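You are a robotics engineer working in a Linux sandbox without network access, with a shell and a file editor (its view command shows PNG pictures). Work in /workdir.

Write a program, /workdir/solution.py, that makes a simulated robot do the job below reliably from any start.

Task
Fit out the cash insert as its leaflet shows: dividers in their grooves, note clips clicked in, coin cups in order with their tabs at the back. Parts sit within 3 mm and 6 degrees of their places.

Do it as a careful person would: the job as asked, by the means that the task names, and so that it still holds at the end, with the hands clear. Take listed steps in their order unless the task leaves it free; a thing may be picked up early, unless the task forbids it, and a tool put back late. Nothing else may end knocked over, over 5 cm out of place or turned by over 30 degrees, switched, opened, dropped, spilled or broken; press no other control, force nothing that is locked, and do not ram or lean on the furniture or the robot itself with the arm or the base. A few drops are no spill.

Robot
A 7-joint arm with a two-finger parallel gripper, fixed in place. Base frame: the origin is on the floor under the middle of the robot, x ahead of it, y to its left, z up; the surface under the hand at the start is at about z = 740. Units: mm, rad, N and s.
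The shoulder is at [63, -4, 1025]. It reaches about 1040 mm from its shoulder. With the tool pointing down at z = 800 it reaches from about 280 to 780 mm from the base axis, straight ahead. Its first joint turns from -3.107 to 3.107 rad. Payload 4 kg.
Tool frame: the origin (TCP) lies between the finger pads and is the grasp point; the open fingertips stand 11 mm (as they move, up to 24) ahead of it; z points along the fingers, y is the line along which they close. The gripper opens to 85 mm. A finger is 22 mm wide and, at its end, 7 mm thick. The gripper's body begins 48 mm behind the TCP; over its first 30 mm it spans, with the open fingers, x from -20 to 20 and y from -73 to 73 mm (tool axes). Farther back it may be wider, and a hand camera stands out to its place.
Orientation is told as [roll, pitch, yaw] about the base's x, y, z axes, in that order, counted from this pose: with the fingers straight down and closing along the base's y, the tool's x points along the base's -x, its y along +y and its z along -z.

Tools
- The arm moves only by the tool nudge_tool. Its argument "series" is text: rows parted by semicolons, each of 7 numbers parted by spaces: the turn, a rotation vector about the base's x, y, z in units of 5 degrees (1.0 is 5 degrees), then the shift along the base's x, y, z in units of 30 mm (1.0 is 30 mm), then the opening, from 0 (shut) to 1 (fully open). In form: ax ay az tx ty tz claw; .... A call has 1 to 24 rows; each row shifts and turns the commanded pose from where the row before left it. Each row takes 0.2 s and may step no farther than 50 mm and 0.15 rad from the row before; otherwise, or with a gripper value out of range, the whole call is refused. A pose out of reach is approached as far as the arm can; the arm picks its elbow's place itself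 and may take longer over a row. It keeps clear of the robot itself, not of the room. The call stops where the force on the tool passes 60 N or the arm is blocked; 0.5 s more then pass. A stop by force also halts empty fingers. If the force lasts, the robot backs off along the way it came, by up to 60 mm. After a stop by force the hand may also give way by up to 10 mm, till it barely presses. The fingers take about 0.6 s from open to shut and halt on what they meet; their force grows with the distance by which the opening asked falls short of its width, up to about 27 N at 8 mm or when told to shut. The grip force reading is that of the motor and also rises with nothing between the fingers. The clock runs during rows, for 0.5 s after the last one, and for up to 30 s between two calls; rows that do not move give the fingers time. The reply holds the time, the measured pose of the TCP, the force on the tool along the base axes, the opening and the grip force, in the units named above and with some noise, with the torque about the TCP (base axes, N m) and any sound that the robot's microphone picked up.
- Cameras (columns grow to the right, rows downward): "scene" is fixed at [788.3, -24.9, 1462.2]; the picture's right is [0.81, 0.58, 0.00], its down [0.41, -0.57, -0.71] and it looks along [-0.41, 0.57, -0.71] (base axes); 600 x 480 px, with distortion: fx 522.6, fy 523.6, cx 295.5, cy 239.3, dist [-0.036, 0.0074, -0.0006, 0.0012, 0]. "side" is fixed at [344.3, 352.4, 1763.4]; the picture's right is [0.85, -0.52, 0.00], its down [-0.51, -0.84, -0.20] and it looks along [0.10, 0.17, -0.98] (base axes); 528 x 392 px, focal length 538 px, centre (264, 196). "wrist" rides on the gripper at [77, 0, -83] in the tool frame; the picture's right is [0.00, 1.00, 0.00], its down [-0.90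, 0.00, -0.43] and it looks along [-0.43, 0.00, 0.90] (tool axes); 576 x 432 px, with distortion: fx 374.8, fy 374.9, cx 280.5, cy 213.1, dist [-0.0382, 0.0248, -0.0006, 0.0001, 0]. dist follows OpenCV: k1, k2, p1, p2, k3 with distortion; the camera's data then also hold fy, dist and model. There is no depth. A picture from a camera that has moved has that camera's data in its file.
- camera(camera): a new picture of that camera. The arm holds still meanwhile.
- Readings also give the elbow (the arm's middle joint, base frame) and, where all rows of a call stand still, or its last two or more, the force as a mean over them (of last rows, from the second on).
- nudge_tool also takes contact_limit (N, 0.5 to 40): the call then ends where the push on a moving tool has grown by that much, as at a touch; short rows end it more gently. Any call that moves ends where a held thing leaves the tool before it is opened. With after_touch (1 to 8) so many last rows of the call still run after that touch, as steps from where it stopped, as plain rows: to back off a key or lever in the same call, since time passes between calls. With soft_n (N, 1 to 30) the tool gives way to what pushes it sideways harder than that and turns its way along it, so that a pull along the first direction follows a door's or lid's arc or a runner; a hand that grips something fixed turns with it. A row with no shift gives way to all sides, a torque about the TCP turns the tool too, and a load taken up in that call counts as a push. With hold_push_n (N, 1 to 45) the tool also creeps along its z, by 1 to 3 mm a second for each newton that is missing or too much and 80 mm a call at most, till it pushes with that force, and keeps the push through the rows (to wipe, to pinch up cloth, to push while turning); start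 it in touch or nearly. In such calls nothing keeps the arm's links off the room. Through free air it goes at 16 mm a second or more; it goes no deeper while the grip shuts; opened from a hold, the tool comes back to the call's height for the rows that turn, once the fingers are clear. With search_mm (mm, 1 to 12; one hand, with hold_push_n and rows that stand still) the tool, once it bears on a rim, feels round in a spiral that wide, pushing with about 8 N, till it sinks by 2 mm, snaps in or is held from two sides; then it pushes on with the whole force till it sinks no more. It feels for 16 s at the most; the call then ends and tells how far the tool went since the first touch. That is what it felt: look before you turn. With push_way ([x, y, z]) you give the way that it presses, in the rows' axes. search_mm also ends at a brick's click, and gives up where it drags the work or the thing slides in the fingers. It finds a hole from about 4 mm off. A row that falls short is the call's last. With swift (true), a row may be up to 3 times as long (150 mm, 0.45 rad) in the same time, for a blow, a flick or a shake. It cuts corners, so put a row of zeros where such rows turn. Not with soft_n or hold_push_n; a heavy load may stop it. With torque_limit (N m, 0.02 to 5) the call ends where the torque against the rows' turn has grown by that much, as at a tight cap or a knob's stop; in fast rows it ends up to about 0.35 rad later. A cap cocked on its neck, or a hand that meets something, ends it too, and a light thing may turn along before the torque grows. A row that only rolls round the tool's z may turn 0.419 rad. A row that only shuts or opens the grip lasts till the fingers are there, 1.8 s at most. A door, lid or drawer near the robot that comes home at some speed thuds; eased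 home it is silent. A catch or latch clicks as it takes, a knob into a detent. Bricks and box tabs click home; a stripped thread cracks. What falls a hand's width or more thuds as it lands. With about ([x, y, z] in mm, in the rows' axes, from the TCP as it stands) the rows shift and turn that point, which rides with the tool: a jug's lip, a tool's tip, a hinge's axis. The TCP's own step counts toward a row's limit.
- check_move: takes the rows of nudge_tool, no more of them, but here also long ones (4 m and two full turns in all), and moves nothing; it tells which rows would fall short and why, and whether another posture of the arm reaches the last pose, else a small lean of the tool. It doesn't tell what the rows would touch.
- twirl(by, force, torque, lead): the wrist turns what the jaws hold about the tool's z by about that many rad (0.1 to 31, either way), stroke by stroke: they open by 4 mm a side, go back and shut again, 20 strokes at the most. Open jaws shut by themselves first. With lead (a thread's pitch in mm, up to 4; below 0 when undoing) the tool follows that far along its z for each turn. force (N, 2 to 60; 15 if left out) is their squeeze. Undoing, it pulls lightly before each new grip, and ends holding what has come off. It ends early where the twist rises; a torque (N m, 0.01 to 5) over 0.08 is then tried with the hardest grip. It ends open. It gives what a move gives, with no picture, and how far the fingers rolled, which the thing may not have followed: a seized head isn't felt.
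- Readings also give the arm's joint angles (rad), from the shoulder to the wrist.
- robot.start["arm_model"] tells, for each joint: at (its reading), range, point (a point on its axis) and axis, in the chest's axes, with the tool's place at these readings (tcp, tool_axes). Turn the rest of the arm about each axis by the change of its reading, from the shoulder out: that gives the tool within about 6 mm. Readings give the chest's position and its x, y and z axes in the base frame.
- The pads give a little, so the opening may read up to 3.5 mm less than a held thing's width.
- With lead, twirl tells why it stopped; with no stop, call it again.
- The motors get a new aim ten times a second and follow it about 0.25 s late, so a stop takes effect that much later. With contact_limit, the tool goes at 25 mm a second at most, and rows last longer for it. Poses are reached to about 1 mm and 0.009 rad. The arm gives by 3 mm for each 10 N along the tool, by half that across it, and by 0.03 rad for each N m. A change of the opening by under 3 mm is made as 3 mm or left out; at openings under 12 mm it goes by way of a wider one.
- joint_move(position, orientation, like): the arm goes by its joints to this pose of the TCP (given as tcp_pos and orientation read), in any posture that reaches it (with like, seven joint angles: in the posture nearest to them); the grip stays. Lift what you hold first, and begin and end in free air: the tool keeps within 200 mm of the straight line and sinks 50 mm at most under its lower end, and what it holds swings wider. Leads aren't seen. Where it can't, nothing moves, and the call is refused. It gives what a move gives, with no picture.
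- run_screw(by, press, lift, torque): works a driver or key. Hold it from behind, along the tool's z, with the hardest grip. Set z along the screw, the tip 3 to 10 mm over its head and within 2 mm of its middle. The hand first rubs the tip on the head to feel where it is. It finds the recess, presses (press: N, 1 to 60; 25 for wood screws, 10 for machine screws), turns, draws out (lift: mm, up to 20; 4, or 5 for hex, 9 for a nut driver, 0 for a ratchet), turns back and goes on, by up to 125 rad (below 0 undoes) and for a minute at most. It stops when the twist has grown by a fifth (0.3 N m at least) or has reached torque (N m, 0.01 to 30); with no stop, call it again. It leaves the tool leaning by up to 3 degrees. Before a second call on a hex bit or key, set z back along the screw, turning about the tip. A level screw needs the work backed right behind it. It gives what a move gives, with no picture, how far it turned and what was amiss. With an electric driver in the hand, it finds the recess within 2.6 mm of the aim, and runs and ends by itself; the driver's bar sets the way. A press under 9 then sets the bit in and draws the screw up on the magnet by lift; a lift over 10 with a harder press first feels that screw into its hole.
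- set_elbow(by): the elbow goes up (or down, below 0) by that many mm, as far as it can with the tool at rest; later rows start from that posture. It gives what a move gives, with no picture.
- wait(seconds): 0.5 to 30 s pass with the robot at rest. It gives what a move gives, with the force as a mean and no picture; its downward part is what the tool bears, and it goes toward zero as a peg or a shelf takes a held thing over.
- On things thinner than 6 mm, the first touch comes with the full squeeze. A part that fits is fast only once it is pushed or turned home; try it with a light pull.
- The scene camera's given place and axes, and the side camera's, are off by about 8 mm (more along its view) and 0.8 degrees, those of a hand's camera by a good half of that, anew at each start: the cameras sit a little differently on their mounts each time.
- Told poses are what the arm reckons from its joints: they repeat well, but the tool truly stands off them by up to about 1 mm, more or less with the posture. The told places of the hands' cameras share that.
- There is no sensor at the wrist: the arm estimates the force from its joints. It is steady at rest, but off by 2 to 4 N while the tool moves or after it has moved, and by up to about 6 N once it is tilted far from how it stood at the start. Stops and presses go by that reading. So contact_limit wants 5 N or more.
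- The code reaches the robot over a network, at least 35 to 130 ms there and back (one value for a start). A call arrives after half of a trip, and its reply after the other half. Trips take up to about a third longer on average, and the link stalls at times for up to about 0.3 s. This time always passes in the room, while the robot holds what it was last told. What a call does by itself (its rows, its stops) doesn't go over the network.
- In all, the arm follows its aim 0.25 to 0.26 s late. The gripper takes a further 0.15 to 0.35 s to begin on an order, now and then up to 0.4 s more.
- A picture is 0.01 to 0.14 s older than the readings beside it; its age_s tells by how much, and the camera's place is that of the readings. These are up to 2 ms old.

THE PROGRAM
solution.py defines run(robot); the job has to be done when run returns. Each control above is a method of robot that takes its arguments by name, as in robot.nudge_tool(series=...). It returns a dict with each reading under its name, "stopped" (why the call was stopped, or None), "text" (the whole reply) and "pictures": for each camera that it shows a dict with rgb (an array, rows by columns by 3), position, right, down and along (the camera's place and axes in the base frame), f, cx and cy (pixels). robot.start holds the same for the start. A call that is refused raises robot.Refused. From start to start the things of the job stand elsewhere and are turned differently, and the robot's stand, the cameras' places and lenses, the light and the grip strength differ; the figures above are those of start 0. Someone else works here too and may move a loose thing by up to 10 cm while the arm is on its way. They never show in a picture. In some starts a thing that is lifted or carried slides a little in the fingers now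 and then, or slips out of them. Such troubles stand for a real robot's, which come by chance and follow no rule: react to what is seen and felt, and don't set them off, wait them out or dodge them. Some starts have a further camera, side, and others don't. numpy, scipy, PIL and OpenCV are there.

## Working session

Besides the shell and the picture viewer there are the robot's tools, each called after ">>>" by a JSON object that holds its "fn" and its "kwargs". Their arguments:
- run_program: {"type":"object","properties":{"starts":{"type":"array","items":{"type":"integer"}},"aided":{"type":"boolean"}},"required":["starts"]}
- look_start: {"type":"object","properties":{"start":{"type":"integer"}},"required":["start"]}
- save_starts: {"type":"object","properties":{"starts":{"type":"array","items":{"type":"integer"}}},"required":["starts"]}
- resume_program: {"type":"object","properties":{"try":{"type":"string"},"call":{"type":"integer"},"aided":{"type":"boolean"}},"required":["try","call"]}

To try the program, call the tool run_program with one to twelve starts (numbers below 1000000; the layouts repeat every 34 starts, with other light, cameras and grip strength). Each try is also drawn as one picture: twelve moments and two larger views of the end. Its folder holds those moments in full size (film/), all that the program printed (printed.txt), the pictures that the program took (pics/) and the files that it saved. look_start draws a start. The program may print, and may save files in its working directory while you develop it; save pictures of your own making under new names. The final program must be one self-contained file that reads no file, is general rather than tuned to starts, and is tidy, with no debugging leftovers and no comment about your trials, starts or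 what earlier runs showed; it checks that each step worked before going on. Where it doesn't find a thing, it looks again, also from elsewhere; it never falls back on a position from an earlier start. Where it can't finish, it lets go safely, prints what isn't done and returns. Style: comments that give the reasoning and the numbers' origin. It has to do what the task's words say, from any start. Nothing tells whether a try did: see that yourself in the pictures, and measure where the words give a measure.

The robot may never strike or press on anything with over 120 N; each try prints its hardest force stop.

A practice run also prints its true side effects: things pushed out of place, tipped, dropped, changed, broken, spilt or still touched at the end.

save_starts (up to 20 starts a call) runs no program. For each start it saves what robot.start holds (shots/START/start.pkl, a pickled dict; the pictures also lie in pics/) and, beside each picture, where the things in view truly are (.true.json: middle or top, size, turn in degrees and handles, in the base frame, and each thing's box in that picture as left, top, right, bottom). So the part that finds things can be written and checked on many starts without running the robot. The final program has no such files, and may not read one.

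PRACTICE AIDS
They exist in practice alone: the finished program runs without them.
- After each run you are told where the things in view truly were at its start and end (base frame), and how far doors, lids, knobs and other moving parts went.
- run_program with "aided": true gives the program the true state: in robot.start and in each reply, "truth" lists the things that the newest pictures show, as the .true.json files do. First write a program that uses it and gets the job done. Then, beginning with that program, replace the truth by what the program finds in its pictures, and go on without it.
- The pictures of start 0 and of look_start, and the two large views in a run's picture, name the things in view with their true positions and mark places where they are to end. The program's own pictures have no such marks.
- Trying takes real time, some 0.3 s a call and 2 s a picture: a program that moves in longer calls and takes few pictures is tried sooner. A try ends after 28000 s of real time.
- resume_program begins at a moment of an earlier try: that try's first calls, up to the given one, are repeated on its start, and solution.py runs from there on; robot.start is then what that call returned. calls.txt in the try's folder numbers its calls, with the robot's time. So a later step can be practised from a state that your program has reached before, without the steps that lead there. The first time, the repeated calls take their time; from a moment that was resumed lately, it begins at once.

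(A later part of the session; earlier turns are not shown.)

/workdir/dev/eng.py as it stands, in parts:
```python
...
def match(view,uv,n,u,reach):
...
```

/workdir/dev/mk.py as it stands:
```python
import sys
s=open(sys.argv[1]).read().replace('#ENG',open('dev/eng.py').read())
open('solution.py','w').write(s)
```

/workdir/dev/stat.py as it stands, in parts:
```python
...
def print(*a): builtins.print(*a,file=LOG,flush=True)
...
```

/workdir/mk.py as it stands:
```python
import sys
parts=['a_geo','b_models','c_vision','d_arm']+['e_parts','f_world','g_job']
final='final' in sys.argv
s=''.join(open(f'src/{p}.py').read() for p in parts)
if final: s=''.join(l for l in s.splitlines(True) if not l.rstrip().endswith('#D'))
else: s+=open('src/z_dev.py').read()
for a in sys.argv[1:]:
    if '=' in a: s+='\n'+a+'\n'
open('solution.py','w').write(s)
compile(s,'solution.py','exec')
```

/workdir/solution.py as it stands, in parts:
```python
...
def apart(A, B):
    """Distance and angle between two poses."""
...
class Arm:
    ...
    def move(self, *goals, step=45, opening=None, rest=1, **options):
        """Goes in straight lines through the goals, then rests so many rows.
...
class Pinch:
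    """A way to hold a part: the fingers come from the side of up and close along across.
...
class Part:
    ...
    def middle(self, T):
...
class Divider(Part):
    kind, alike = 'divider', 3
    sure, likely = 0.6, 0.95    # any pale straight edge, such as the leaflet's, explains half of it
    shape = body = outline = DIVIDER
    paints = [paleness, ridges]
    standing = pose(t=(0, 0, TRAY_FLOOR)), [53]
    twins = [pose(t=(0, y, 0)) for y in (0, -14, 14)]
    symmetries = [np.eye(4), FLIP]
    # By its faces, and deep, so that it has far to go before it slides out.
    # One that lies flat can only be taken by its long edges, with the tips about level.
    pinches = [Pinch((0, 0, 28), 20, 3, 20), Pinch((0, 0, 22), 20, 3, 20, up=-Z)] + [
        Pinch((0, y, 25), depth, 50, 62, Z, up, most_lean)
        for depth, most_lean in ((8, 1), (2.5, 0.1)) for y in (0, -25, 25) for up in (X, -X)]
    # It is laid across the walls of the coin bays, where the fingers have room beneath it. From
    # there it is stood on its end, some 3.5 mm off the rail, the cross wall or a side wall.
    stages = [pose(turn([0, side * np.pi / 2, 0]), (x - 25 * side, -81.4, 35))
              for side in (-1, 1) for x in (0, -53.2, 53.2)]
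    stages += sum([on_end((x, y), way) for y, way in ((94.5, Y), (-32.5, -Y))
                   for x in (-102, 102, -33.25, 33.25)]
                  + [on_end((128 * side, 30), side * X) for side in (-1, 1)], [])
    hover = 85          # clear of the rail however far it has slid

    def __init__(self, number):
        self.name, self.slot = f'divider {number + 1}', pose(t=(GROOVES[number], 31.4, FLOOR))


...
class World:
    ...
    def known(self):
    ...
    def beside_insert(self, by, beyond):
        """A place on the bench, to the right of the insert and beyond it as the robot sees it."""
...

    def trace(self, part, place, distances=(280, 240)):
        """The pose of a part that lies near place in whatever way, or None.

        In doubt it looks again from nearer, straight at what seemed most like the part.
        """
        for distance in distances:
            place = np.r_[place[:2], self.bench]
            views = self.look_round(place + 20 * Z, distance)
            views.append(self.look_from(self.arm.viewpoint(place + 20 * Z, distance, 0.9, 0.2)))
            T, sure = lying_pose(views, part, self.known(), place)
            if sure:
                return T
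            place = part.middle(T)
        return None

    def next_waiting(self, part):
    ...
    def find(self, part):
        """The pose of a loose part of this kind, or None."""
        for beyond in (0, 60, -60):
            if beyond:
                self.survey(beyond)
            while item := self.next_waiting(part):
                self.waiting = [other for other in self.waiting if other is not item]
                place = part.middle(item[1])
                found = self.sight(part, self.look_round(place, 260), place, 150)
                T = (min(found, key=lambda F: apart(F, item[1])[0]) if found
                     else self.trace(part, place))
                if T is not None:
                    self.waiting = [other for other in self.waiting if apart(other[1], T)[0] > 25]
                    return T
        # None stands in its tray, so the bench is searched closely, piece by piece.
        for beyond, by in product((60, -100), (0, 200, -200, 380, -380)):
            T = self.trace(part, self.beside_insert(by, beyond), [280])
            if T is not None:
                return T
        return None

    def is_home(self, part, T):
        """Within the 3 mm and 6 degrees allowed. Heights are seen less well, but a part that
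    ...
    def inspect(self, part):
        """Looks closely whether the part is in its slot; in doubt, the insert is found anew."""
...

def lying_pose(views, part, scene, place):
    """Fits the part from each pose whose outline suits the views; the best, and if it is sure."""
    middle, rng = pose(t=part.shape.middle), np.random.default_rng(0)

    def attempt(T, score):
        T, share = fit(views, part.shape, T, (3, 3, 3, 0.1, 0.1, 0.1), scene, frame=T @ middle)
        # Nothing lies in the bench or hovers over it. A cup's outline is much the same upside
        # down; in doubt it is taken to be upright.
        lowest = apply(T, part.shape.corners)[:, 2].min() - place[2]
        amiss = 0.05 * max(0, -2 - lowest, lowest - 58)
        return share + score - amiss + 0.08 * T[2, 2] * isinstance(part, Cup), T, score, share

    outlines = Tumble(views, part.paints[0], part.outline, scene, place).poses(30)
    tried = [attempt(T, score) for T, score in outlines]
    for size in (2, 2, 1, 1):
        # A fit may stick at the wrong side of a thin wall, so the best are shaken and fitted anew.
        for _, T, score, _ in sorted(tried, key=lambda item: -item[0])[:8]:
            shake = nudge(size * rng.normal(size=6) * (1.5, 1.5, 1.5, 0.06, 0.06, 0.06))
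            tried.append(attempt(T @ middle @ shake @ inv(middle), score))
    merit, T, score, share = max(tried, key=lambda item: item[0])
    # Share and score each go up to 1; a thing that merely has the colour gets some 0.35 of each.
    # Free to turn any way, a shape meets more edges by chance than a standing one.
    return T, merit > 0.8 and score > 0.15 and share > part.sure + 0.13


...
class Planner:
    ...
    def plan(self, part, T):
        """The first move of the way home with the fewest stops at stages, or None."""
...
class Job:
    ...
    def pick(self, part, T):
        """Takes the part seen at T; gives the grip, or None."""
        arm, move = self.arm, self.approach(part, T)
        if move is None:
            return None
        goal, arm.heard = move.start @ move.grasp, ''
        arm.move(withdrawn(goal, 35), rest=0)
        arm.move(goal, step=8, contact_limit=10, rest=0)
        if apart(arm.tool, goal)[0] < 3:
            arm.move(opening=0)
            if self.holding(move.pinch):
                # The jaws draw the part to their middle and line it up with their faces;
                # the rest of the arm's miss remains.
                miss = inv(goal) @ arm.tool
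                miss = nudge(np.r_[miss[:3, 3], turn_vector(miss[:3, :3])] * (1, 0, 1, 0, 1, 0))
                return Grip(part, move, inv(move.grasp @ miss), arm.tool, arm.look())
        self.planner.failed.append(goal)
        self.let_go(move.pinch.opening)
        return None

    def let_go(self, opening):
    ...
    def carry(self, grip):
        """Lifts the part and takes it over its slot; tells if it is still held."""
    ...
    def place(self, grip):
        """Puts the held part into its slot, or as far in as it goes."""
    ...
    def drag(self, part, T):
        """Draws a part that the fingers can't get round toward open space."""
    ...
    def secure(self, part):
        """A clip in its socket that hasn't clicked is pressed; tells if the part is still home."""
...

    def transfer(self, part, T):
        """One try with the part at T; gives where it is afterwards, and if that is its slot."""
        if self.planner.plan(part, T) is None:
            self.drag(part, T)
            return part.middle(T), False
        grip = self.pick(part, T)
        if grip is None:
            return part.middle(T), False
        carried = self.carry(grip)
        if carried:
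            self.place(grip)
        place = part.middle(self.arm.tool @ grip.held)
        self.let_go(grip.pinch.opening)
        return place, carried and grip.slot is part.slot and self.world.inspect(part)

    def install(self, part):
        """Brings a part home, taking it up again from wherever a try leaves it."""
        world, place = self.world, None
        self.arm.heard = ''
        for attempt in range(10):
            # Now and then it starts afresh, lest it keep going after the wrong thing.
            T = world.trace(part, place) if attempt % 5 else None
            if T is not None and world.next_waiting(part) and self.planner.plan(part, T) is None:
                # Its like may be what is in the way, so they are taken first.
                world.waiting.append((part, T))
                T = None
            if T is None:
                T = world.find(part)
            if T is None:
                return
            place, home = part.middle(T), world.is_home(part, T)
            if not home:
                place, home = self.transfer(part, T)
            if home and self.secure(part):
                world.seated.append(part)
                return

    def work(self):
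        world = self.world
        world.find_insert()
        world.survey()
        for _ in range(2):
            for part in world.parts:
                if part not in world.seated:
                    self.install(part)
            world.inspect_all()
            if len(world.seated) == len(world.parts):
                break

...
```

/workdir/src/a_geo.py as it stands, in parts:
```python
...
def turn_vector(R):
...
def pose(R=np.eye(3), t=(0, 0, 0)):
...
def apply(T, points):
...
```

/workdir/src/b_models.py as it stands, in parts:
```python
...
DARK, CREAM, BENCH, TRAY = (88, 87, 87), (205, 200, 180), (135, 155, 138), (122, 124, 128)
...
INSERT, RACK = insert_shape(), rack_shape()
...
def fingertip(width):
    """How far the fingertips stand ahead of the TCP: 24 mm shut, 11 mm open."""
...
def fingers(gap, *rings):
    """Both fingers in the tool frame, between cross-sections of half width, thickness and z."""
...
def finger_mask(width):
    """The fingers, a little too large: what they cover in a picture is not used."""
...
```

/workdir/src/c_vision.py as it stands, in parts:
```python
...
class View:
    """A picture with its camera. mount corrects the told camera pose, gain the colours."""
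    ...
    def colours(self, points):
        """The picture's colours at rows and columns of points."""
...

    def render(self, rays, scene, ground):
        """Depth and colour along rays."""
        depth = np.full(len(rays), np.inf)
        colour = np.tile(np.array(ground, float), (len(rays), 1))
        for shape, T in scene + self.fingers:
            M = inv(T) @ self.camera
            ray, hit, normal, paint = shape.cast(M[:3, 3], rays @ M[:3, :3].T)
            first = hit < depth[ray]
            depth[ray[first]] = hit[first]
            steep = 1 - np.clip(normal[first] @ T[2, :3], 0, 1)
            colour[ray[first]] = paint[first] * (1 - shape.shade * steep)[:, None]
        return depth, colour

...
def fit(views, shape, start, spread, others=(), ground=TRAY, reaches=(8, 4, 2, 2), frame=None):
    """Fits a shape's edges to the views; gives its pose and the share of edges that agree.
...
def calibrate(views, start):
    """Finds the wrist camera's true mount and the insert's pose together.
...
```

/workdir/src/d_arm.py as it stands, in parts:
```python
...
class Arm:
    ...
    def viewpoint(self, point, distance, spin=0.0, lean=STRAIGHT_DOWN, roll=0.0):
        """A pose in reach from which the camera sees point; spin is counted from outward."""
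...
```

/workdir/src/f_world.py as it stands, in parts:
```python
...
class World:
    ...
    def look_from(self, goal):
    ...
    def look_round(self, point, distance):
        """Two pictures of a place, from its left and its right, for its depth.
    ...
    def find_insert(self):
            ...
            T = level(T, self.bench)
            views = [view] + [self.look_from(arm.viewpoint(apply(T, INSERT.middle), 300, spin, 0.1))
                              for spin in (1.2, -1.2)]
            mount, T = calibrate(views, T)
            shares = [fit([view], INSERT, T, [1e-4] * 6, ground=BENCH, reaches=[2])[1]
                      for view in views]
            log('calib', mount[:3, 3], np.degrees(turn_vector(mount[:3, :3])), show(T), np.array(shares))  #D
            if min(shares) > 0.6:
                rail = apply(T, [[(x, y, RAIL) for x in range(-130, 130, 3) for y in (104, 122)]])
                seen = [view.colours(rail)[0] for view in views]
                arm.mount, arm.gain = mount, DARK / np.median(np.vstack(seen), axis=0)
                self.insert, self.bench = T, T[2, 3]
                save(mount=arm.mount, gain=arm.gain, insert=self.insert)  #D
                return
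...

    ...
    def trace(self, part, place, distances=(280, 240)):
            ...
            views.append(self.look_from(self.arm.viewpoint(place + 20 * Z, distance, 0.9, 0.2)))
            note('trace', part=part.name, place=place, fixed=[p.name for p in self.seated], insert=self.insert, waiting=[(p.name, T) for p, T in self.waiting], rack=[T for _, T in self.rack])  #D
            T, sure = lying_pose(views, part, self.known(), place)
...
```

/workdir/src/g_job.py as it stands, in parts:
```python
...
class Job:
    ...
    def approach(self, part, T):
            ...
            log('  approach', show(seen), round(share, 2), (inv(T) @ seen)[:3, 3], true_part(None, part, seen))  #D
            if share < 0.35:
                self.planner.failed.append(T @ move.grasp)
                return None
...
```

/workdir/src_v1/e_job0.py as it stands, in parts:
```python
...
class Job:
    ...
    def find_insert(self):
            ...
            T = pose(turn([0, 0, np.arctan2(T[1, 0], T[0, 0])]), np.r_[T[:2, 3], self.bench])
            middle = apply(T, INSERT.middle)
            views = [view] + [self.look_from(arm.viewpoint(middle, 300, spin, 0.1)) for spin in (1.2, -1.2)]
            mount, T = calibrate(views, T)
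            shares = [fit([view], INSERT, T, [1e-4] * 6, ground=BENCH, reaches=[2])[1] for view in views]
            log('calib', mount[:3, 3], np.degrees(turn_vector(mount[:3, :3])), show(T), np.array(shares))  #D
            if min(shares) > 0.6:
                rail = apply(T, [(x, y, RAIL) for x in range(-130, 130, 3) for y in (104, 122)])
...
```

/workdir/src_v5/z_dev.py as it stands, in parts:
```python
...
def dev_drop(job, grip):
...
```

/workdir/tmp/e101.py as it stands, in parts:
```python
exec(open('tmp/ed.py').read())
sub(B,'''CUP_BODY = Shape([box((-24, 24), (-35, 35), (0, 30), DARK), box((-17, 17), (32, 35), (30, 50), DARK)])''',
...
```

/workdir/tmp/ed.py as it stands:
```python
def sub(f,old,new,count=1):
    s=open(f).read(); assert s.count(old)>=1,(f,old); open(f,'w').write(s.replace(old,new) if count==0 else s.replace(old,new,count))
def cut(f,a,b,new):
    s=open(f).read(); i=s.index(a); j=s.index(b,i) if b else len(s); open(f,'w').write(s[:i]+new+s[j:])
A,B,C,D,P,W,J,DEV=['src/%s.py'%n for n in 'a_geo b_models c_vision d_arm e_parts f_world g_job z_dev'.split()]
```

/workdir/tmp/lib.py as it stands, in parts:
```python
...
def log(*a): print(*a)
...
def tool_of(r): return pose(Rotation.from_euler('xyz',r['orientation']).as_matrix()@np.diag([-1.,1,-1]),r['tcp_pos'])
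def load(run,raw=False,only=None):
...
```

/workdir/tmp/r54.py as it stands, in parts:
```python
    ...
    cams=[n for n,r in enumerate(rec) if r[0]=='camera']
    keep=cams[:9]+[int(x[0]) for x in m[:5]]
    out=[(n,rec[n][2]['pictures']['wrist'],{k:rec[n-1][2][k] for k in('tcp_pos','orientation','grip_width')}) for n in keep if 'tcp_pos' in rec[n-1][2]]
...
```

```bash
cd /workdir && cat > tmp/r55.py <<'EOF'
exec(open('tmp/lib.py').read())
def asym(v,tool,w):
    tip=fingertip(w); ys=np.arange(w/2-4,w/2+12,0.1); zs=np.arange(tip-20,tip-2,0.5)
    prof=[]
    for s in (-1,1):
        P=np.array([[(11,s*y,z) for y in ys] for z in zs])
        c=np.log(v.colours(apply(tool,P)).mean(2)+10)
        prof.append(np.abs(np.gradient(c,axis=1)))
    sh=np.arange(-35,36)
    sc=[np.mean((prof[1]*np.roll(prof[0],k,1))) for k in sh]
    return sh[np.argmax(sc)]*0.05
rows=[]
for f in sorted(glob.glob('tmp/cal/*.pkl')):
    out,sv,e,tr=pickle.load(open(f,'rb'))
    a=[asym(View(p,sv['mount'],sv['gain']),tool_of(r),r['grip_width']) for n,p,r in out]
    rows.append((np.median(e[3:,0]),np.median(a[:9]),np.median(a[9:])))
    print(f[8:-4],'%.2f'%rows[-1][0],np.array(a))
rows=np.array(rows); print(np.corrcoef(rows.T), rows.mean(0), rows.std(0))
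EOF
(ulimit -v 3000000; timeout 500 python3 tmp/r55.py)
```

```text
019_start101 0.45 [ 0.45  0.7  -0.15  1.    0.4   0.15  0.35  0.3   0.5   0.65  0.25  0.2   0.    0.2 ]
019_start102 0.10 [ 0.5   0.    0.35  0.15  0.5   0.1   0.2   0.3   0.3   0.05  0.55  0.2  -0.15  0.25]
019_start103 -0.30 [0.85 0.7  0.25 1.25 0.55 0.6  0.2  0.7  0.2  0.5  0.35 0.25 0.3  1.15]
019_start104 -0.20 [ 0.2   0.    0.35  0.55  0.2  -0.15  0.25  0.7   0.    0.6   0.95  0.4   0.35  0.35]
019_start105 -0.60 [ 0.3  -0.1   0.05 -0.15 -0.1   0.05 -0.25  0.15  0.35 -0.2  -0.15 -0.3   0.15  0.2 ]
019_start106 -0.30 [0.25 0.8  0.35 0.8  0.9  0.55 0.2  0.9  0.55 0.55 0.55 0.7  0.25 0.05]
019_start107 0.70 [-0.2  -0.15  0.1  -0.1  -0.4  -0.2  -0.1   0.05  0.05 -0.15  0.05 -0.2  -0.35 -0.25]
019_start108 -0.20 [0.65 0.1  0.35 0.75 0.45 0.45 0.05 0.5  0.35 0.6  0.4  0.75 0.7  0.5 ]
019_start109 -0.20 [0.8  0.85 0.3  0.35 0.8  0.55 0.65 0.95 0.65 0.55 0.35 0.8  0.6  0.2 ]
019_start110 -0.40 [-0.15 -0.35  0.05 -0.45 -0.7  -0.5  -0.3   0.15  0.05 -0.25 -0.2  -0.2  -0.5  -0.45]
019_start111 0.10 [-0.3  -0.15  0.05 -0.3  -0.25 -0.1  -0.2  -0.05 -0.15 -0.15  0.05 -0.1   0.1  -0.5 ]
019_start112 -0.15 [ 0.25 -0.1   0.35  0.25 -0.15 -0.15  0.3   0.65  0.3   0.4   0.3   0.    0.2   0.15]
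020_start113 0.00 [ 0.2   0.35 -0.45  0.35 -0.1  -0.15  0.   -0.05  0.1  -0.2  -0.25 -0.05 -0.1   0.15]
020_start114 -0.70 [ 0.85 -0.35  0.65  0.05  0.4   0.4   0.35  0.6   0.4   0.6   0.45  0.4   0.8   0.5 ]
020_start115 0.70 [-0.15 -0.35 -0.15 -0.25  0.   -0.05  0.1  -0.2  -0.05 -0.25  0.   -0.05 -0.05 -0.15]
020_start116 -0.40 [0.8  0.5  0.8  0.8  0.5  0.5  0.65 0.45 0.7  0.55 0.5  0.35 0.5  0.4 ]
020_start117 0.20 [ 0.    0.15  0.4   0.15 -0.05 -0.15  0.1   0.2   0.1   0.1   0.3   0.2   0.1   0.  ]
020_start118 0.05 [ 0.1   0.25  0.1   0.2   0.25 -0.65 -0.6   0.05  0.15 -0.25 -0.1  -0.1  -0.1  -0.1 ]
020_start119 0.50 [ 0.15 -0.2   0.2  -0.25  0.25  0.15  0.05  0.    0.05  0.05  0.   -0.05  0.2   0.  ]
020_start120 1.00 [-0.1  -0.15 -0.2  -0.5  -0.35 -0.3  -0.55 -0.1  -0.15 -0.5  -0.5  -0.45 -0.55 -0.25]
020_start121 -0.30 [0.35 0.35 0.1  0.35 0.25 0.15 0.25 0.65 0.65 0.65 0.55 0.35 0.3  0.6 ]
020_start122 0.20 [ 0.1   0.55 -0.35  0.7   0.1   0.    0.15  0.2   0.35  0.15  0.3   0.    0.1   0.15]
020_start123 -0.55 [ 0.2   0.5   0.05  0.4   0.35  0.1   0.15  0.3  -0.05  0.05  0.15  0.    0.05  0.  ]
020_start124 0.10 [ 0.15 -0.25  0.15 -0.05  0.25  0.   -0.1   0.35  0.2  -0.05 -0.1   0.    0.1  -0.25]
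021_start125 -0.60 [ 0.5  -0.15  0.6   0.65  0.25  0.7   0.6   0.55  0.3   0.45  0.45  0.75  0.5   0.4 ]
021_start126 -0.20 [ 0.25  0.2   0.3   0.05  0.    0.25  0.1   0.25  0.3   0.3   0.15  0.15  0.2  -0.05]
021_start127 0.00 [ 0.05  0.3   0.05  0.45 -0.15 -0.1  -0.05  0.2  -0.4  -0.05  0.3   0.45  0.2   0.05]
021_start128 -0.50 [ 0.45  0.65 -0.2   0.6   0.15  0.05  0.3   0.35  0.15  0.2   0.1   0.2   0.45  0.15]
021_start129 -0.20 [ 0.25 -0.15  0.    0.15  0.1  -0.05 -0.8   0.    0.1   0.05 -0.2  -0.05  0.   -0.3 ]
021_start130 -0.20 [ 0.6   0.55  0.    0.9   0.25 -0.25  0.05  0.8   0.    0.15  0.45  0.5   0.5   0.6 ]
021_start131 0.30 [ 0.15  0.4  -0.15  0.35  0.   -0.25 -0.4  -0.1  -0.2  -0.05 -0.15 -0.35 -0.15 -0.15]
021_start132 -0.40 [ 0.3   0.15  0.2   0.   -0.2  -0.15  0.05  0.1   0.1   0.15  0.35  0.05  0.    0.25]
021_start133 -0.20 [ 0.05  0.    0.35  0.35  0.1   0.1   0.05  0.3  -0.05  0.05 -0.15  0.35  0.55  0.25]
021_start134 -0.70 [-0.1   0.25  0.35  0.    0.2   0.5   0.2   0.4   0.    0.05 -0.25 -0.05  0.   -0.05]
021_start135 0.00 [0.2  0.5  0.05 0.65 0.6  0.3  0.45 0.45 0.05 0.2  0.35 0.35 0.2  0.25]
021_start136 -0.10 [0.15 0.15 0.6  0.55 0.25 0.2  0.5  0.65 0.15 0.1  0.15 0.3  0.5  0.25]
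026_start163 -0.30 [ 0.    0.2  -0.3   0.15  0.   -0.3  -0.25 -0.1  -0.5  -0.5  -0.15 -0.4  -0.05 -0.2 ]
026_start165 -1.55 [1.15 0.55 0.5  1.55 1.05 1.   0.7  1.15 0.85 0.95 1.2  1.55 1.15 1.65]
[[ 1.   -0.58 -0.61]
 [-0.58  1.    0.89]
 [-0.61  0.89  1.  ]] [-0.13  0.21  0.17] [0.45 0.27 0.31]
```

```bash
cd /workdir && rm -r tmp/cal && sed -i 's/keep=cams\[:9\]+\[int(x\[0\]) for x in m\[:5\]\]/keep=cams[:9]+[int(x[0]) for x in m[:5]]+[int(x) for x in re.findall(r"#(\\d+) pic\\n *insert",L)[:2]]; keep.append(keep[-1]-2)/' tmp/r54.py && (ulimit -v 3000000; timeout 500 python3 tmp/r54.py); cat > tmp/r56.py <<'EOF'
exec(open('tmp/lib.py').read())
def asym(v,tool,w):
    tip=fingertip(w); ys=np.arange(w/2-4,w/2+12,0.1); zs=np.arange(tip-20,tip-2,0.5)
    prof=[]
    for s in (-1,1):
        P=np.array([[(11,s*y,z) for y in ys] for z in zs])
        c=np.log(v.colours(apply(tool,P)).mean(2)+10)
        prof.append(np.abs(np.gradient(c,axis=1)))
    sh=np.arange(-35,36)
    sc=[np.mean((prof[1]*np.roll(prof[0],k,1))) for k in sh]
    return sh[np.argmax(sc)]*0.05
rows=[]
sets={'3':[0,1,2],'+survey':[0,1,2,4,5],'+hover':[0,1,2,14],'+insp':[0,1,2,15,16],'all':[0,1,2,4,5,14,15,16]}
for f in sorted(glob.glob('tmp/cal/*.pkl'))[::-1][int(sys.argv[1])::2]:
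    out,sv,e,tr=pickle.load(open(f,'rb'))
    if len(out)!=17: continue
    row=[]
    for name,idx in sets.items():
        views=[View(out[i][1],fingers=[(finger_mask(out[i][2]['grip_width']),tool_of(out[i][2]))]) for i in idx]
        mount,T=calibrate(views,sv['insert'])
        row.append(np.median([asym(View(p,mount),tool_of(r),r['grip_width']) for n,p,r in out[:14]]))
        if '165' in f: print(name,mount[:3,3],np.degrees(turn_vector(mount[:3,:3])))
    rows.append(row); print(f[8:-4],np.array(row),flush=True)
rows=np.array(rows); print(list(sets),rows.mean(0),rows.std(0))
EOF
(ulimit -v 3000000; OMP_NUM_THREADS=1 timeout 550 python3 tmp/r56.py 0 > tmp/o0.txt & OMP_NUM_THREADS=1 timeout 550 python3 tmp/r56.py 1 > tmp/o1.txt; wait); cat tmp/o0.txt tmp/o1.txt
```

```text
3 [1.74 1.52 5.17] [ 0.27 -0.08  0.21]
+survey [1.3  1.43 5.28] [ 0.25 -0.   -0.15]
+hover [1.13 1.33 5.06] [ 0.23  0.02 -0.16]
+insp [0.99 1.45 5.09] [ 0.26  0.04 -0.03]
all [0.92 1.41 5.11] [ 0.25  0.05 -0.13]
026_start165 [1.1  1.02 0.93 0.78 0.75]
021_start136 [ 0.25  0.12  0.12  0.   -0.05]
021_start134 [ 0.03  0.15  0.03 -0.15 -0.12]
021_start132 [ 0.1   0.15  0.1  -0.03  0.  ]
021_start130 [0.47 0.3  0.4  0.03 0.1 ]
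021_start128 [0.2  0.5  0.15 0.15 0.3 ]
021_start126 [0.2  0.62 0.28 0.03 0.4 ]
020_start124 [ 0.  -0.3 -0.2  0.  -0.2]
020_start122 [ 0.15  0.25  0.05 -0.05  0.05]
020_start120 [-0.33 -0.1  -0.33 -0.47 -0.2 ]
020_start118 [-0.03  0.4  -0.2  -0.05  0.1 ]
020_start116 [0.5  0.65 0.65 0.35 0.5 ]
020_start114 [0.43 0.62 0.35 0.33 0.38]
019_start112 [ 0.25  0.15  0.   -0.2  -0.2 ]
019_start110 [-0.25 -0.25 -0.3  -0.5  -0.43]
019_start108 [0.47 0.47 0.43 0.35 0.35]
019_start106 [0.55 0.68 0.53 0.43 0.5 ]
019_start104 [0.35 0.4  0.   0.08 0.05]
019_start102 [ 0.23  0.2   0.15 -0.15 -0.12]
['3', '+survey', '+hover', '+insp', 'all'] [0.25 0.32 0.16 0.05 0.11] [0.31 0.33 0.32 0.3  0.3 ]
026_start163 [-0.18  0.28 -0.23 -0.28  0.  ]
021_start135 [0.33 0.3  0.2  0.05 0.15]
021_start133 [ 0.1   0.1   0.   -0.18 -0.15]
021_start131 [-0.15 -0.15 -0.3  -0.5  -0.47]
021_start129 [ 0.    0.25  0.   -0.08  0.08]
021_start127 [ 0.05  0.28  0.08 -0.08  0.03]
021_start125 [0.5  0.45 0.5  0.2  0.23]
020_start123 [ 0.1   0.58 -0.03  0.15  0.35]
020_start121 [0.35 0.47 0.2  0.18 0.23]
020_start119 [-0.78  0.1  -0.47  0.3  -0.2 ]
020_start117 [ 0.1   0.    0.08 -0.18 -0.18]
020_start115 [-0.1  -0.03 -0.08 -0.3  -0.15]
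020_start113 [-0.05  0.03 -0.25 -0.2  -0.2 ]
019_start111 [-0.12  0.   -0.12 -0.3  -0.2 ]
019_start109 [0.62 0.68 0.47 0.28 0.15]
019_start107 [-0.15 -0.08 -0.18 -0.38 -0.3 ]
019_start105 [-0.03  0.05 -0.12 -0.43 -0.43]
019_start103 [0.53 0.55 0.43 0.48 0.5 ]
019_start101 [0.33 0.47 0.28 0.12 0.28]
['3', '+survey', '+hover', '+insp', 'all'] [ 0.08  0.23  0.02 -0.06 -0.02] [0.31 0.24 0.26 0.27 0.26]
```

```bash
cd /workdir && cat > tmp/e102.py <<'EOF'
exec(open('tmp/ed.py').read())
sub(C,'''    def render(self, rays, scene, ground):
''','''    def off_centre(self, width):
        """How far along the tool's y the fingers seem to stand: each is the other's mirror image."""
        tool, shifts = self.fingers[0][1], np.arange(-35, 36)
        y, z = np.meshgrid(width / 2 + np.arange(-4, 12, 0.1), fingertip(width) - np.arange(2, 20))
        faces = [apply(tool, np.dstack([np.full(y.shape, 11), side * y, z])) for side in (-1, 1)]
        left, right = (np.abs(np.diff(np.log(self.colours(face).mean(2) + 10))) for face in faces)
        return 0.1 / 2 * max(shifts, key=lambda shift: np.sum(right * np.roll(left, shift, 1)))

    def render(self, rays, scene, ground):
''')
sub(W,'''            views = [view] + [self.look_from(arm.viewpoint(apply(T, INSERT.middle), 300, spin, 0.1))
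                              for spin in (1.2, -1.2)]
            mount, T = calibrate(views, T)
''','''            middle = apply(T, INSERT.middle)
            views = [view, self.look_from(arm.viewpoint(middle, 300, 1.2, 0.1)),
                     *self.look_round(middle, 240),
                     self.look_from(arm.viewpoint(middle, 300, -1.2, 0.1))]
            mount, T = calibrate(views, T)
''')
sub(W,'''            if min(shares) > 0.6:
''','''            log('aside', np.array([view.off_centre(arm.width) for view in views]))  #D
            if np.mean(shares) > 0.6:
''')
sub(W,'''                arm.mount, arm.gain = mount, DARK / np.median(np.vstack(seen), axis=0)
''','''                arm.gain = DARK / np.median(np.vstack(seen), axis=0)
                # The arm's own error of up to 1 mm gets into the mount. That matters only along
                # the line on which the jaws centre a part, and there the fingers show it.
                aside = np.median([view.off_centre(arm.width) for view in views])
                arm.mount = mount @ pose(t=-aside * X)
''')
sub(J,'''            if share < 0.35:
                self.planner''','''            if share < 0.25:
                self.planner''')
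EOF
python3 tmp/e102.py; cat > tmp/r57.py <<'EOF'
exec(open('tmp/lib.py').read())
rows=[]
for f in sorted(glob.glob('tmp/cal/*.pkl'))[::-1][int(sys.argv[1])::2]:
    out,sv,e,tr=pickle.load(open(f,'rb'))
    mk=lambda i,m=np.eye(4): View(out[i][1],m,fingers=[(finger_mask(out[i][2]['grip_width']),tool_of(out[i][2]))])
    views=[mk(i) for i in (0,1,15,16,2)]
    mount,T=calibrate(views,sv['insert'])
    shares=[fit([view], INSERT, T, [1e-4] * 6, ground=BENCH, reaches=[2])[1] for view in views]
    a=np.median([v.off_centre(85.2) for v in views]); m2=mount@pose(t=-a*X)
    rest=[np.median([mk(i,m).off_centre(out[i][2]['grip_width']) for i in range(3,14)]) for m in (sv['mount'],mount,m2)]
    rows.append(rest); print(f[8:-4],round(a,2),np.array(rest),np.array(shares),flush=True)
rows=np.array(rows); print(np.sqrt((rows**2).mean(0)),np.abs(rows).max(0))
EOF
(ulimit -v 3000000; OMP_NUM_THREADS=1 timeout 550 python3 tmp/r57.py 0 > tmp/o0.txt & OMP_NUM_THREADS=1 timeout 550 python3 tmp/r57.py 1 > tmp/o1.txt; wait); head -8 tmp/o0.txt; tail -qn1 tmp/o0.txt tmp/o1.txt; grep 125 tmp/o1.txt
```

```text
026_start165 0.65 [1.15 0.8  0.1 ] [0.77 0.78 0.69 0.7  0.78]
021_start136 -0.1 [ 0.25 -0.05  0.05] [0.89 0.84 0.82 0.74 0.84]
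021_start134 -0.05 [ 0.05 -0.15 -0.15] [0.87 0.84 0.78 0.8  0.84]
021_start132 -0.05 [ 0.05 -0.05  0.  ] [0.88 0.88 0.82 0.87 0.82]
021_start130 0.0 [0.45 0.   0.  ] [0.84 0.86 0.82 0.79 0.83]
021_start128 0.15 [0.2  0.15 0.  ] [0.89 0.85 0.77 0.79 0.84]
021_start126 0.05 [ 0.15  0.   -0.05] [0.78 0.81 0.79 0.62 0.72]
020_start124 0.15 [ 0.    0.   -0.15] [0.86 0.82 0.82 0.81 0.85]
[0.41 0.32 0.1 ] [1.15 0.8  0.3 ]
[0.27 0.28 0.13] [0.55 0.5  0.3 ]
021_start125 0.05 [0.5  0.25 0.2 ] [0.73 0.77 0.64 0.69 0.67]
```

```bash
cd /workdir && cat > tmp/r58.py <<'EOF'
import re,glob
n=0
for d in sorted(glob.glob('runs/0*_start*')):
    try: L=open(d+'/log.txt').read()
    except: continue
    if 'LETFALL' in L or '== red' not in L: continue
    n+=1; cur=''; ev=[]
    for l in L.splitlines():
        if l.startswith('== '): cur=l[3:].split(' [')[0]
        m=re.match(r' *(in hand|slide) (\S+)( \S+)?',l)
        if m and (abs(float(m[2]))>2.6 or m[1]!='slide' and abs(float(m[3]))>3.5): ev.append(f'{cur}: {m[1]} {m[2]} {m[3] if m[1]!="slide" else ""}')
        if 'DROPPED' in l or 'thud' in l: ev.append(cur+': '+('DROP' if 'DROPPED' in l else 'thud'))
    if ev: print(d[5:],'; '.join(ev)[:250])
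print(n)
EOF
python3 tmp/r58.py; python3 tmp/drops.py divider 024
```

```text
024_start1 divider 3 | p0h carry 0.89 T(1.49 up=[1.0,.3,-.0] z25 e1) p2s T(1.39 up=[-1.0,.1,.0] z41 e1) p7s T(1.33 up=[1.0,-.0,-.0] z34 e0) DRAG T(1.52 up=[-1.0,-.0,.0] z33 e1) p4s
024_start16 divider 3 | p0h H0.91 H0.86 H0.86 H0.81 H0.87 H0.87 H0.84
024_start3 divider 1 | p0h carry 0.85 T(1.44 up=[-1.0,.2,-.0] z21 e0) p3s T(.81 up=[-.1,.4,-.9] z64 e140) T(.74 up=[.5,.0,.9] z5 e162) p0h H0.92
024_start3 divider 2 | p0h carry 0.41 T(1.19 up=[-1.0,.0,.0] z9 e1) DRAG T(.94 up=[-1.0,-.0,-.0] z8 e0) T(1.15 up=[-1.0,-.0,-.0] z11 e1) p8s MISSED T(.92 up=[-1.0,-.0,-.0] z8 e1) T(1.12 up=[1.0,-.0,-.0] z11 e1) p8s MISSED T(.98 up=[-1.0,.0,-.0] z10 e2) T(1.11 up=[1.0,.0,-.0] z12 e1) p10s MISSED SURVEY SURVEY SWEEP T(1.05 up=[-1.0,-.0,-.0] z7 e1) T(.91 up=[-.7,.1,.7] z8 e218) T(.8 up=[.3,.3,-.9] z69 e183) T(.8 up=[.6,.3,-.7] z52 e198) T(.42 up=[.4,-.0,.9] z4 e296) T(.67 up=[-.9,.1,-.3] z24 e9) T(.52 up=[-.0,-1.0,-.1] z101 e89) T(.58 up=[.6,-.3,.7] z22 e319) T(.41 up=[.7,-.1,-.7] z94 e435) T(.47 up=[.7,-.0,.7] z2 e474)
024_start3 divider 3 | SURVEY SURVEY SWEEP T(.76 up=[-.8,.1,-.6] z49 e197) T(.82 up=[-.7,.1,.7] z6 e210) T(.69 up=[.3,-.1,1.0] z11 e191) T(.83 up=[-.6,-.3,-.8] z54 e199) T(.57 up=[.6,-.0,.8] z10 e288) T(.47 up=[-.1,.0,-1.0] z48 e17) T(.55 up=[.0,1.0,-.1] z119 e109) T(.47 up=[.5,-.7,-.5] z67 e294) T(.56 up=[-.4,.9,-.1] z87 e325) T(.52 up=[.6,-.0,.8] z0 e481) H0.95
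024_start3 divider 2 | SURVEY SURVEY SWEEP T(.75 up=[.8,-.2,.6] z10 e201) T(.96 up=[-.1,-.0,1.0] z-1 e170) T(.76 up=[.2,-.0,1.0] z6 e199) T(1.08 up=[-.5,.3,-.8] z65 e204) T(.55 up=[-.1,-.0,1.0] z5 e301) T(.78 up=[1.0,-.0,.0] z10 e3) T(.5 up=[-.2,.9,-.4] z74 e58) T(.4 up=[.1,-.2,1.0] z24 e417) T(.38 up=[-.8,-.4,-.5] z84 e357) T(.43 up=[.7,.0,.7] z-2 e456)
024_start3 divider 3 | SURVEY SURVEY SWEEP T(.75 up=[.8,-.1,.6] z6 e200) T(.43 up=[-.6,.0,.8] z-5 e202) T(.82 up=[.3,-.2,.9] z17 e190) T(.96 up=[.6,-.3,.7] z27 e209) T(.53 up=[.0,-.2,1.0] z31 e296) T(.62 up=[-.9,.1,-.4] z26 e10) T(.55 up=[-.1,.9,-.3] z75 e60) T(.41 up=[.1,.9,.4] z66 e291) T(.22 up=[-.8,-.1,.6] z5 e439) T(.48 up=[-.0,.0,1.0] z5 e367) H0.95
024_start8 divider 1 | p0h early 51 T(.88 up=[-.6,-.1,-.8] z50 e202) T(.86 up=[.5,-.9,.0] z65 e159) p0h H0.9
024_start8 divider 3 | SURVEY p0h carry 0.84 T(1.41 up=[-1.0,-.3,-.0] z24 e1) p2s T(1.23 up=[.9,-.3,-.0] z24 e1) p3s T(1.3 up=[-1.0,.0,.0] z34 e1) p2s T(.71 up=[.0,-.0,-1.0] z60 e143) T(.5 up=[-.1,-1.0,-.1] z120 e228) SURVEY SURVEY SWEEP T(.66 up=[1.0,-.0,.1] z34 e104) T(.71 up=[.3,.0,-1.0] z46 e190) T(.69 up=[.9,-.0,-.5] z41 e51) T(.48 up=[.7,.5,-.5] z58 e359) T(.48 up=[-.1,-.1,-1.0] z52 e418) T(.56 up=[.3,-.8,-.5] z98 e192) T(.53 up=[-.7,.5,-.5] z104 e252) T(.39 up=[-1.0,.1,.0] z10 e390) T(.56 up=[.8,-.0,-.6] z70 e344) T(.48 up=[.6,-.0,.8] z1 e429) H0.91 H0.92
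024_start8 divider 3 | SURVEY SURVEY SWEEP T(.66 up=[1.0,.0,-.2] z32 e107) T(.86 up=[.3,-.1,1.0] z5 e196) T(.58 up=[.9,.1,-.4] z40 e56) T(.25 up=[-.1,-1.0,-.0] z68 e408) T(.4 up=[.1,.1,-1.0] z52 e434) T(.61 up=[-.5,.8,-.2] z91 e182) T(.51 up=[-.3,.4,.8] z84 e249) T(.44 up=[-.1,-1.0,-.1] z118 e240) T(.53 up=[.8,-.1,-.6] z66 e345) T(.49 up=[.6,-.0,.8] z2 e452) H0.92 H0.93Traceback (most recent call last):
  File "/workdir/tmp/r58.py", line 11, in <module>
    if m and (abs(float(m[2]))>2.6 or m[1]!='slide' and abs(float(m[3]))>3.5): ev.append(f'{cur}: {m[1]} {m[2]} {m[3] if m[1]!="slide" else ""}')
                  ~~~~~^^^^^^
ValueError: could not convert string to float: '[(0.27,'
```

```bash
cd /workdir && sed -i "s/for d in sorted(glob.glob('runs\/0\*_start\*')):/for d in sorted(glob.glob('runs\/0*_start*')):\n    if int(d[5:8])<12: continue/; s/r' \*(in hand|slide) (\\\\S+)( \\\\S+)?'/r' *(in hand|slide) (-?[0-9.]+)( +-?[0-9.]+|)'/; s/abs(float(m\[3\]))/abs(float(m[3] or 0))/" tmp/r58.py && python3 tmp/r58.py
```

```text
014_start0 white coin cup: in hand 0.0  4.5; white coin cup: in hand 0.5  4.0; yellow coin cup: in hand -3.0  0.0; red coin cup: in hand 0.0  4.0; red coin cup: in hand 1.0  4.0
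014_start1 divider 2: slide 4.1 
014_start10 divider 1: slide 3.1 
014_start5 divider 1: slide 24.3 ; note clip 2: in hand 1.5  4.0; note clip 2: in hand 1.5  4.0
014_start7 divider 1: slide 13.0 ; divider 3: slide 6.3 ; note clip 1: in hand 1.0  4.0; yellow coin cup: in hand 6.5  -6.0; red coin cup: DROP
014_start9 divider 2: slide 6.6 
017_start7 divider 2: slide 15.7 ; divider 3: slide 16.0 ; green coin cup: DROP
019_start103 yellow coin cup: in hand -2.5  4.0; yellow coin cup: in hand -2.0  4.0
019_start105 divider 3: slide 25.5 
019_start109 divider 3: slide 5.4 ; red coin cup: in hand 0.0  4.0
019_start111 blue coin cup: in hand 0.0  4.0; blue coin cup: in hand -0.5  4.0
020_start116 divider 2: slide 6.1 
020_start117 divider 1: slide 4.2 
020_start118 divider 1: slide 6.1 ; note clip 3: in hand 1.5  4.0; white coin cup: in hand -8.0  21.0; white coin cup: in hand -8.0  21.5; white coin cup: in hand -4.0  24.0; white coin cup: in hand -3.5  24.0; white coin cup: in hand -3.0  24.0
020_start123 divider 3: slide 7.0 ; white coin cup: in hand 1.5  6.5; white coin cup: in hand 0.0  7.0; white coin cup: in hand -0.5  6.5
021_start126 divider 2: slide 4.7 ; divider 3: slide 3.0 
021_start127 note clip 2: in hand 2.5  6.5; note clip 2: in hand 2.5  6.5; green coin cup: in hand -0.0  4.0; green coin cup: in hand 0.5  4.0; green coin cup: in hand -0.0  4.0
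021_start129 divider 3: slide 9.6 
021_start133 divider 3: slide 30.5 ; blue coin cup: DROP
022_start138 yellow coin cup: DROP; red coin cup: in hand 1.0  4.0
022_start139 note clip 2: in hand 2.0  6.5; note clip 2: in hand 2.5  6.5
022_start140 divider 1: slide 6.4 
022_start141 divider 3: slide 3.8 ; note clip 3: in hand 1.5  4.0; note clip 3: in hand 1.0  4.0; note clip 4: in hand 1.0  4.5; blue coin cup: in hand 1.5  4.0; blue coin cup: in hand 0.5  4.5; blue coin cup: in hand 1.0  4.0
022_start148 divider 1: slide 5.8 ; white coin cup: in hand 0.5  4.0; white coin cup: in hand -0.0  4.0; white coin cup: in hand -0.0  4.0; green coin cup: in hand 0.5  4.0
74
```

```bash
cd /workdir && cat > tmp/e103.py <<'EOF'
exec(open('tmp/ed.py').read())
sub(P,'''pinches = [Pinch((0, 0, 28), 20, 3, 20), Pinch((0, 0, 22), 20, 3, 20, up=-Z)] + [''','''pinches = [Pinch((0, 0, 26), 22, 3, 20), Pinch((0, 0, 24), 22, 3, 20, up=-Z)] + [''')
sub(W,'''    def trace(self, part, place, distances=(280, 240)):
        """The pose of a part that lies near place in whatever way, or None.
''','''    def trace(self, part, place, guesses=(), distances=(280, 240)):
        """The pose of a part that lies near place, as guessed or in whatever way; or None.
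''')
sub(W,'''lying_pose(views, part, self.known(), place)''','''lying_pose(views, part, self.known(), place, guesses)''')
sub(W,'''insert=self.insert, waiting=[(p.name, T)''','''insert=self.insert, guesses=guesses, waiting=[(p.name, T)''')
sub(W,'''self.trace(part, self.beside_insert(by, beyond), [280])''','''self.trace(part, self.beside_insert(by, beyond), distances=[280])''')
sub(W,'''def lying_pose(views, part, scene, place):
    """Fits the part from each pose whose outline suits the views; the best, and if it is sure."""''','''def lying_pose(views, part, scene, place, guesses):
    """Fits the part from the guesses and from each pose whose outline suits the views.

    Gives the best pose, and whether it is sure.
    """''')
sub(W,'''    tried = [attempt(T, score) for T, score in outlines]
''','''    tried = [attempt(T, score) for T, score in outlines] + [attempt(T, 0.3) for T in guesses]
''')
sub(J,'''        if apart(arm.tool, goal)[0] < 3:
            arm.move(opening=0)
''','''        if apart(arm.tool, goal)[0] < 3:
            if move.pinch.depth < 3:
                # Heights aren't seen well enough for so thin an edge: the tips feel for the floor.
                arm.move(rest=5, hold_push_n=7)
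                arm.move(opening=0, rest=3, hold_push_n=7)
                goal[2, 3] = arm.tool[2, 3]
            else:
                arm.move(opening=0)
''')
cut(J,'''    def transfer(self, part, T):''','''    def work(self):''','''    def transfer(self, part, T):
        """One try with the part at T; gives the pose it was let go at, and if that is its slot."""
        if self.planner.plan(part, T) is None:
            self.drag(part, T)
            return T, False
        grip = self.pick(part, T)
        if grip is None:
            log('MISSED')  #D
            return T, False
        dev_drop(self, grip)  #D
        carried = self.carry(grip)
        if carried:
            self.place(grip)
        else:  #D
            log('DROPPED')  #D
        left = self.arm.tool @ grip.held
        self.let_go(grip.pinch.opening)
        return left, carried and grip.slot is part.slot and self.world.inspect(part)

    def install(self, part):
        """Brings a part home, taking it up again from wherever a try leaves it."""
        world, T, left = self.world, None, None
        self.arm.heard = ''
        for attempt in range(10):
            log('==' if not attempt else 'AGAIN', part.name)  #D
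            # Now and then it starts afresh, lest it keep going after the wrong thing.
            T = world.trace(part, part.middle(left), [left, T]) if attempt % 5 else None
            if T is not None and world.next_waiting(part) and self.planner.plan(part, T) is None:
                # Its like may be what is in the way, so they are taken first.
                log('LATER')  #D
                world.waiting.append((part, T))
                T = None
            if T is None:
                T = world.find(part)
            if T is None:
                return
            left, home = (T, True) if world.is_home(part, T) else self.transfer(part, T)
            if home and self.secure(part):
                world.seated.append(part)
                return

''')
sub(W,'''                     else self.trace(part, place))''','''                     else self.trace(part, place, [item[1]]))''')
EOF
python3 tmp/e103.py && python3 mk.py DROP=0.7 EARLY=0.15 "KINDS='divider'" "SKIP='clip cup'" && tail -8 solution.py
```

```text
DROP=0.7

EARLY=0.15

KINDS='divider'

SKIP='clip cup'
```

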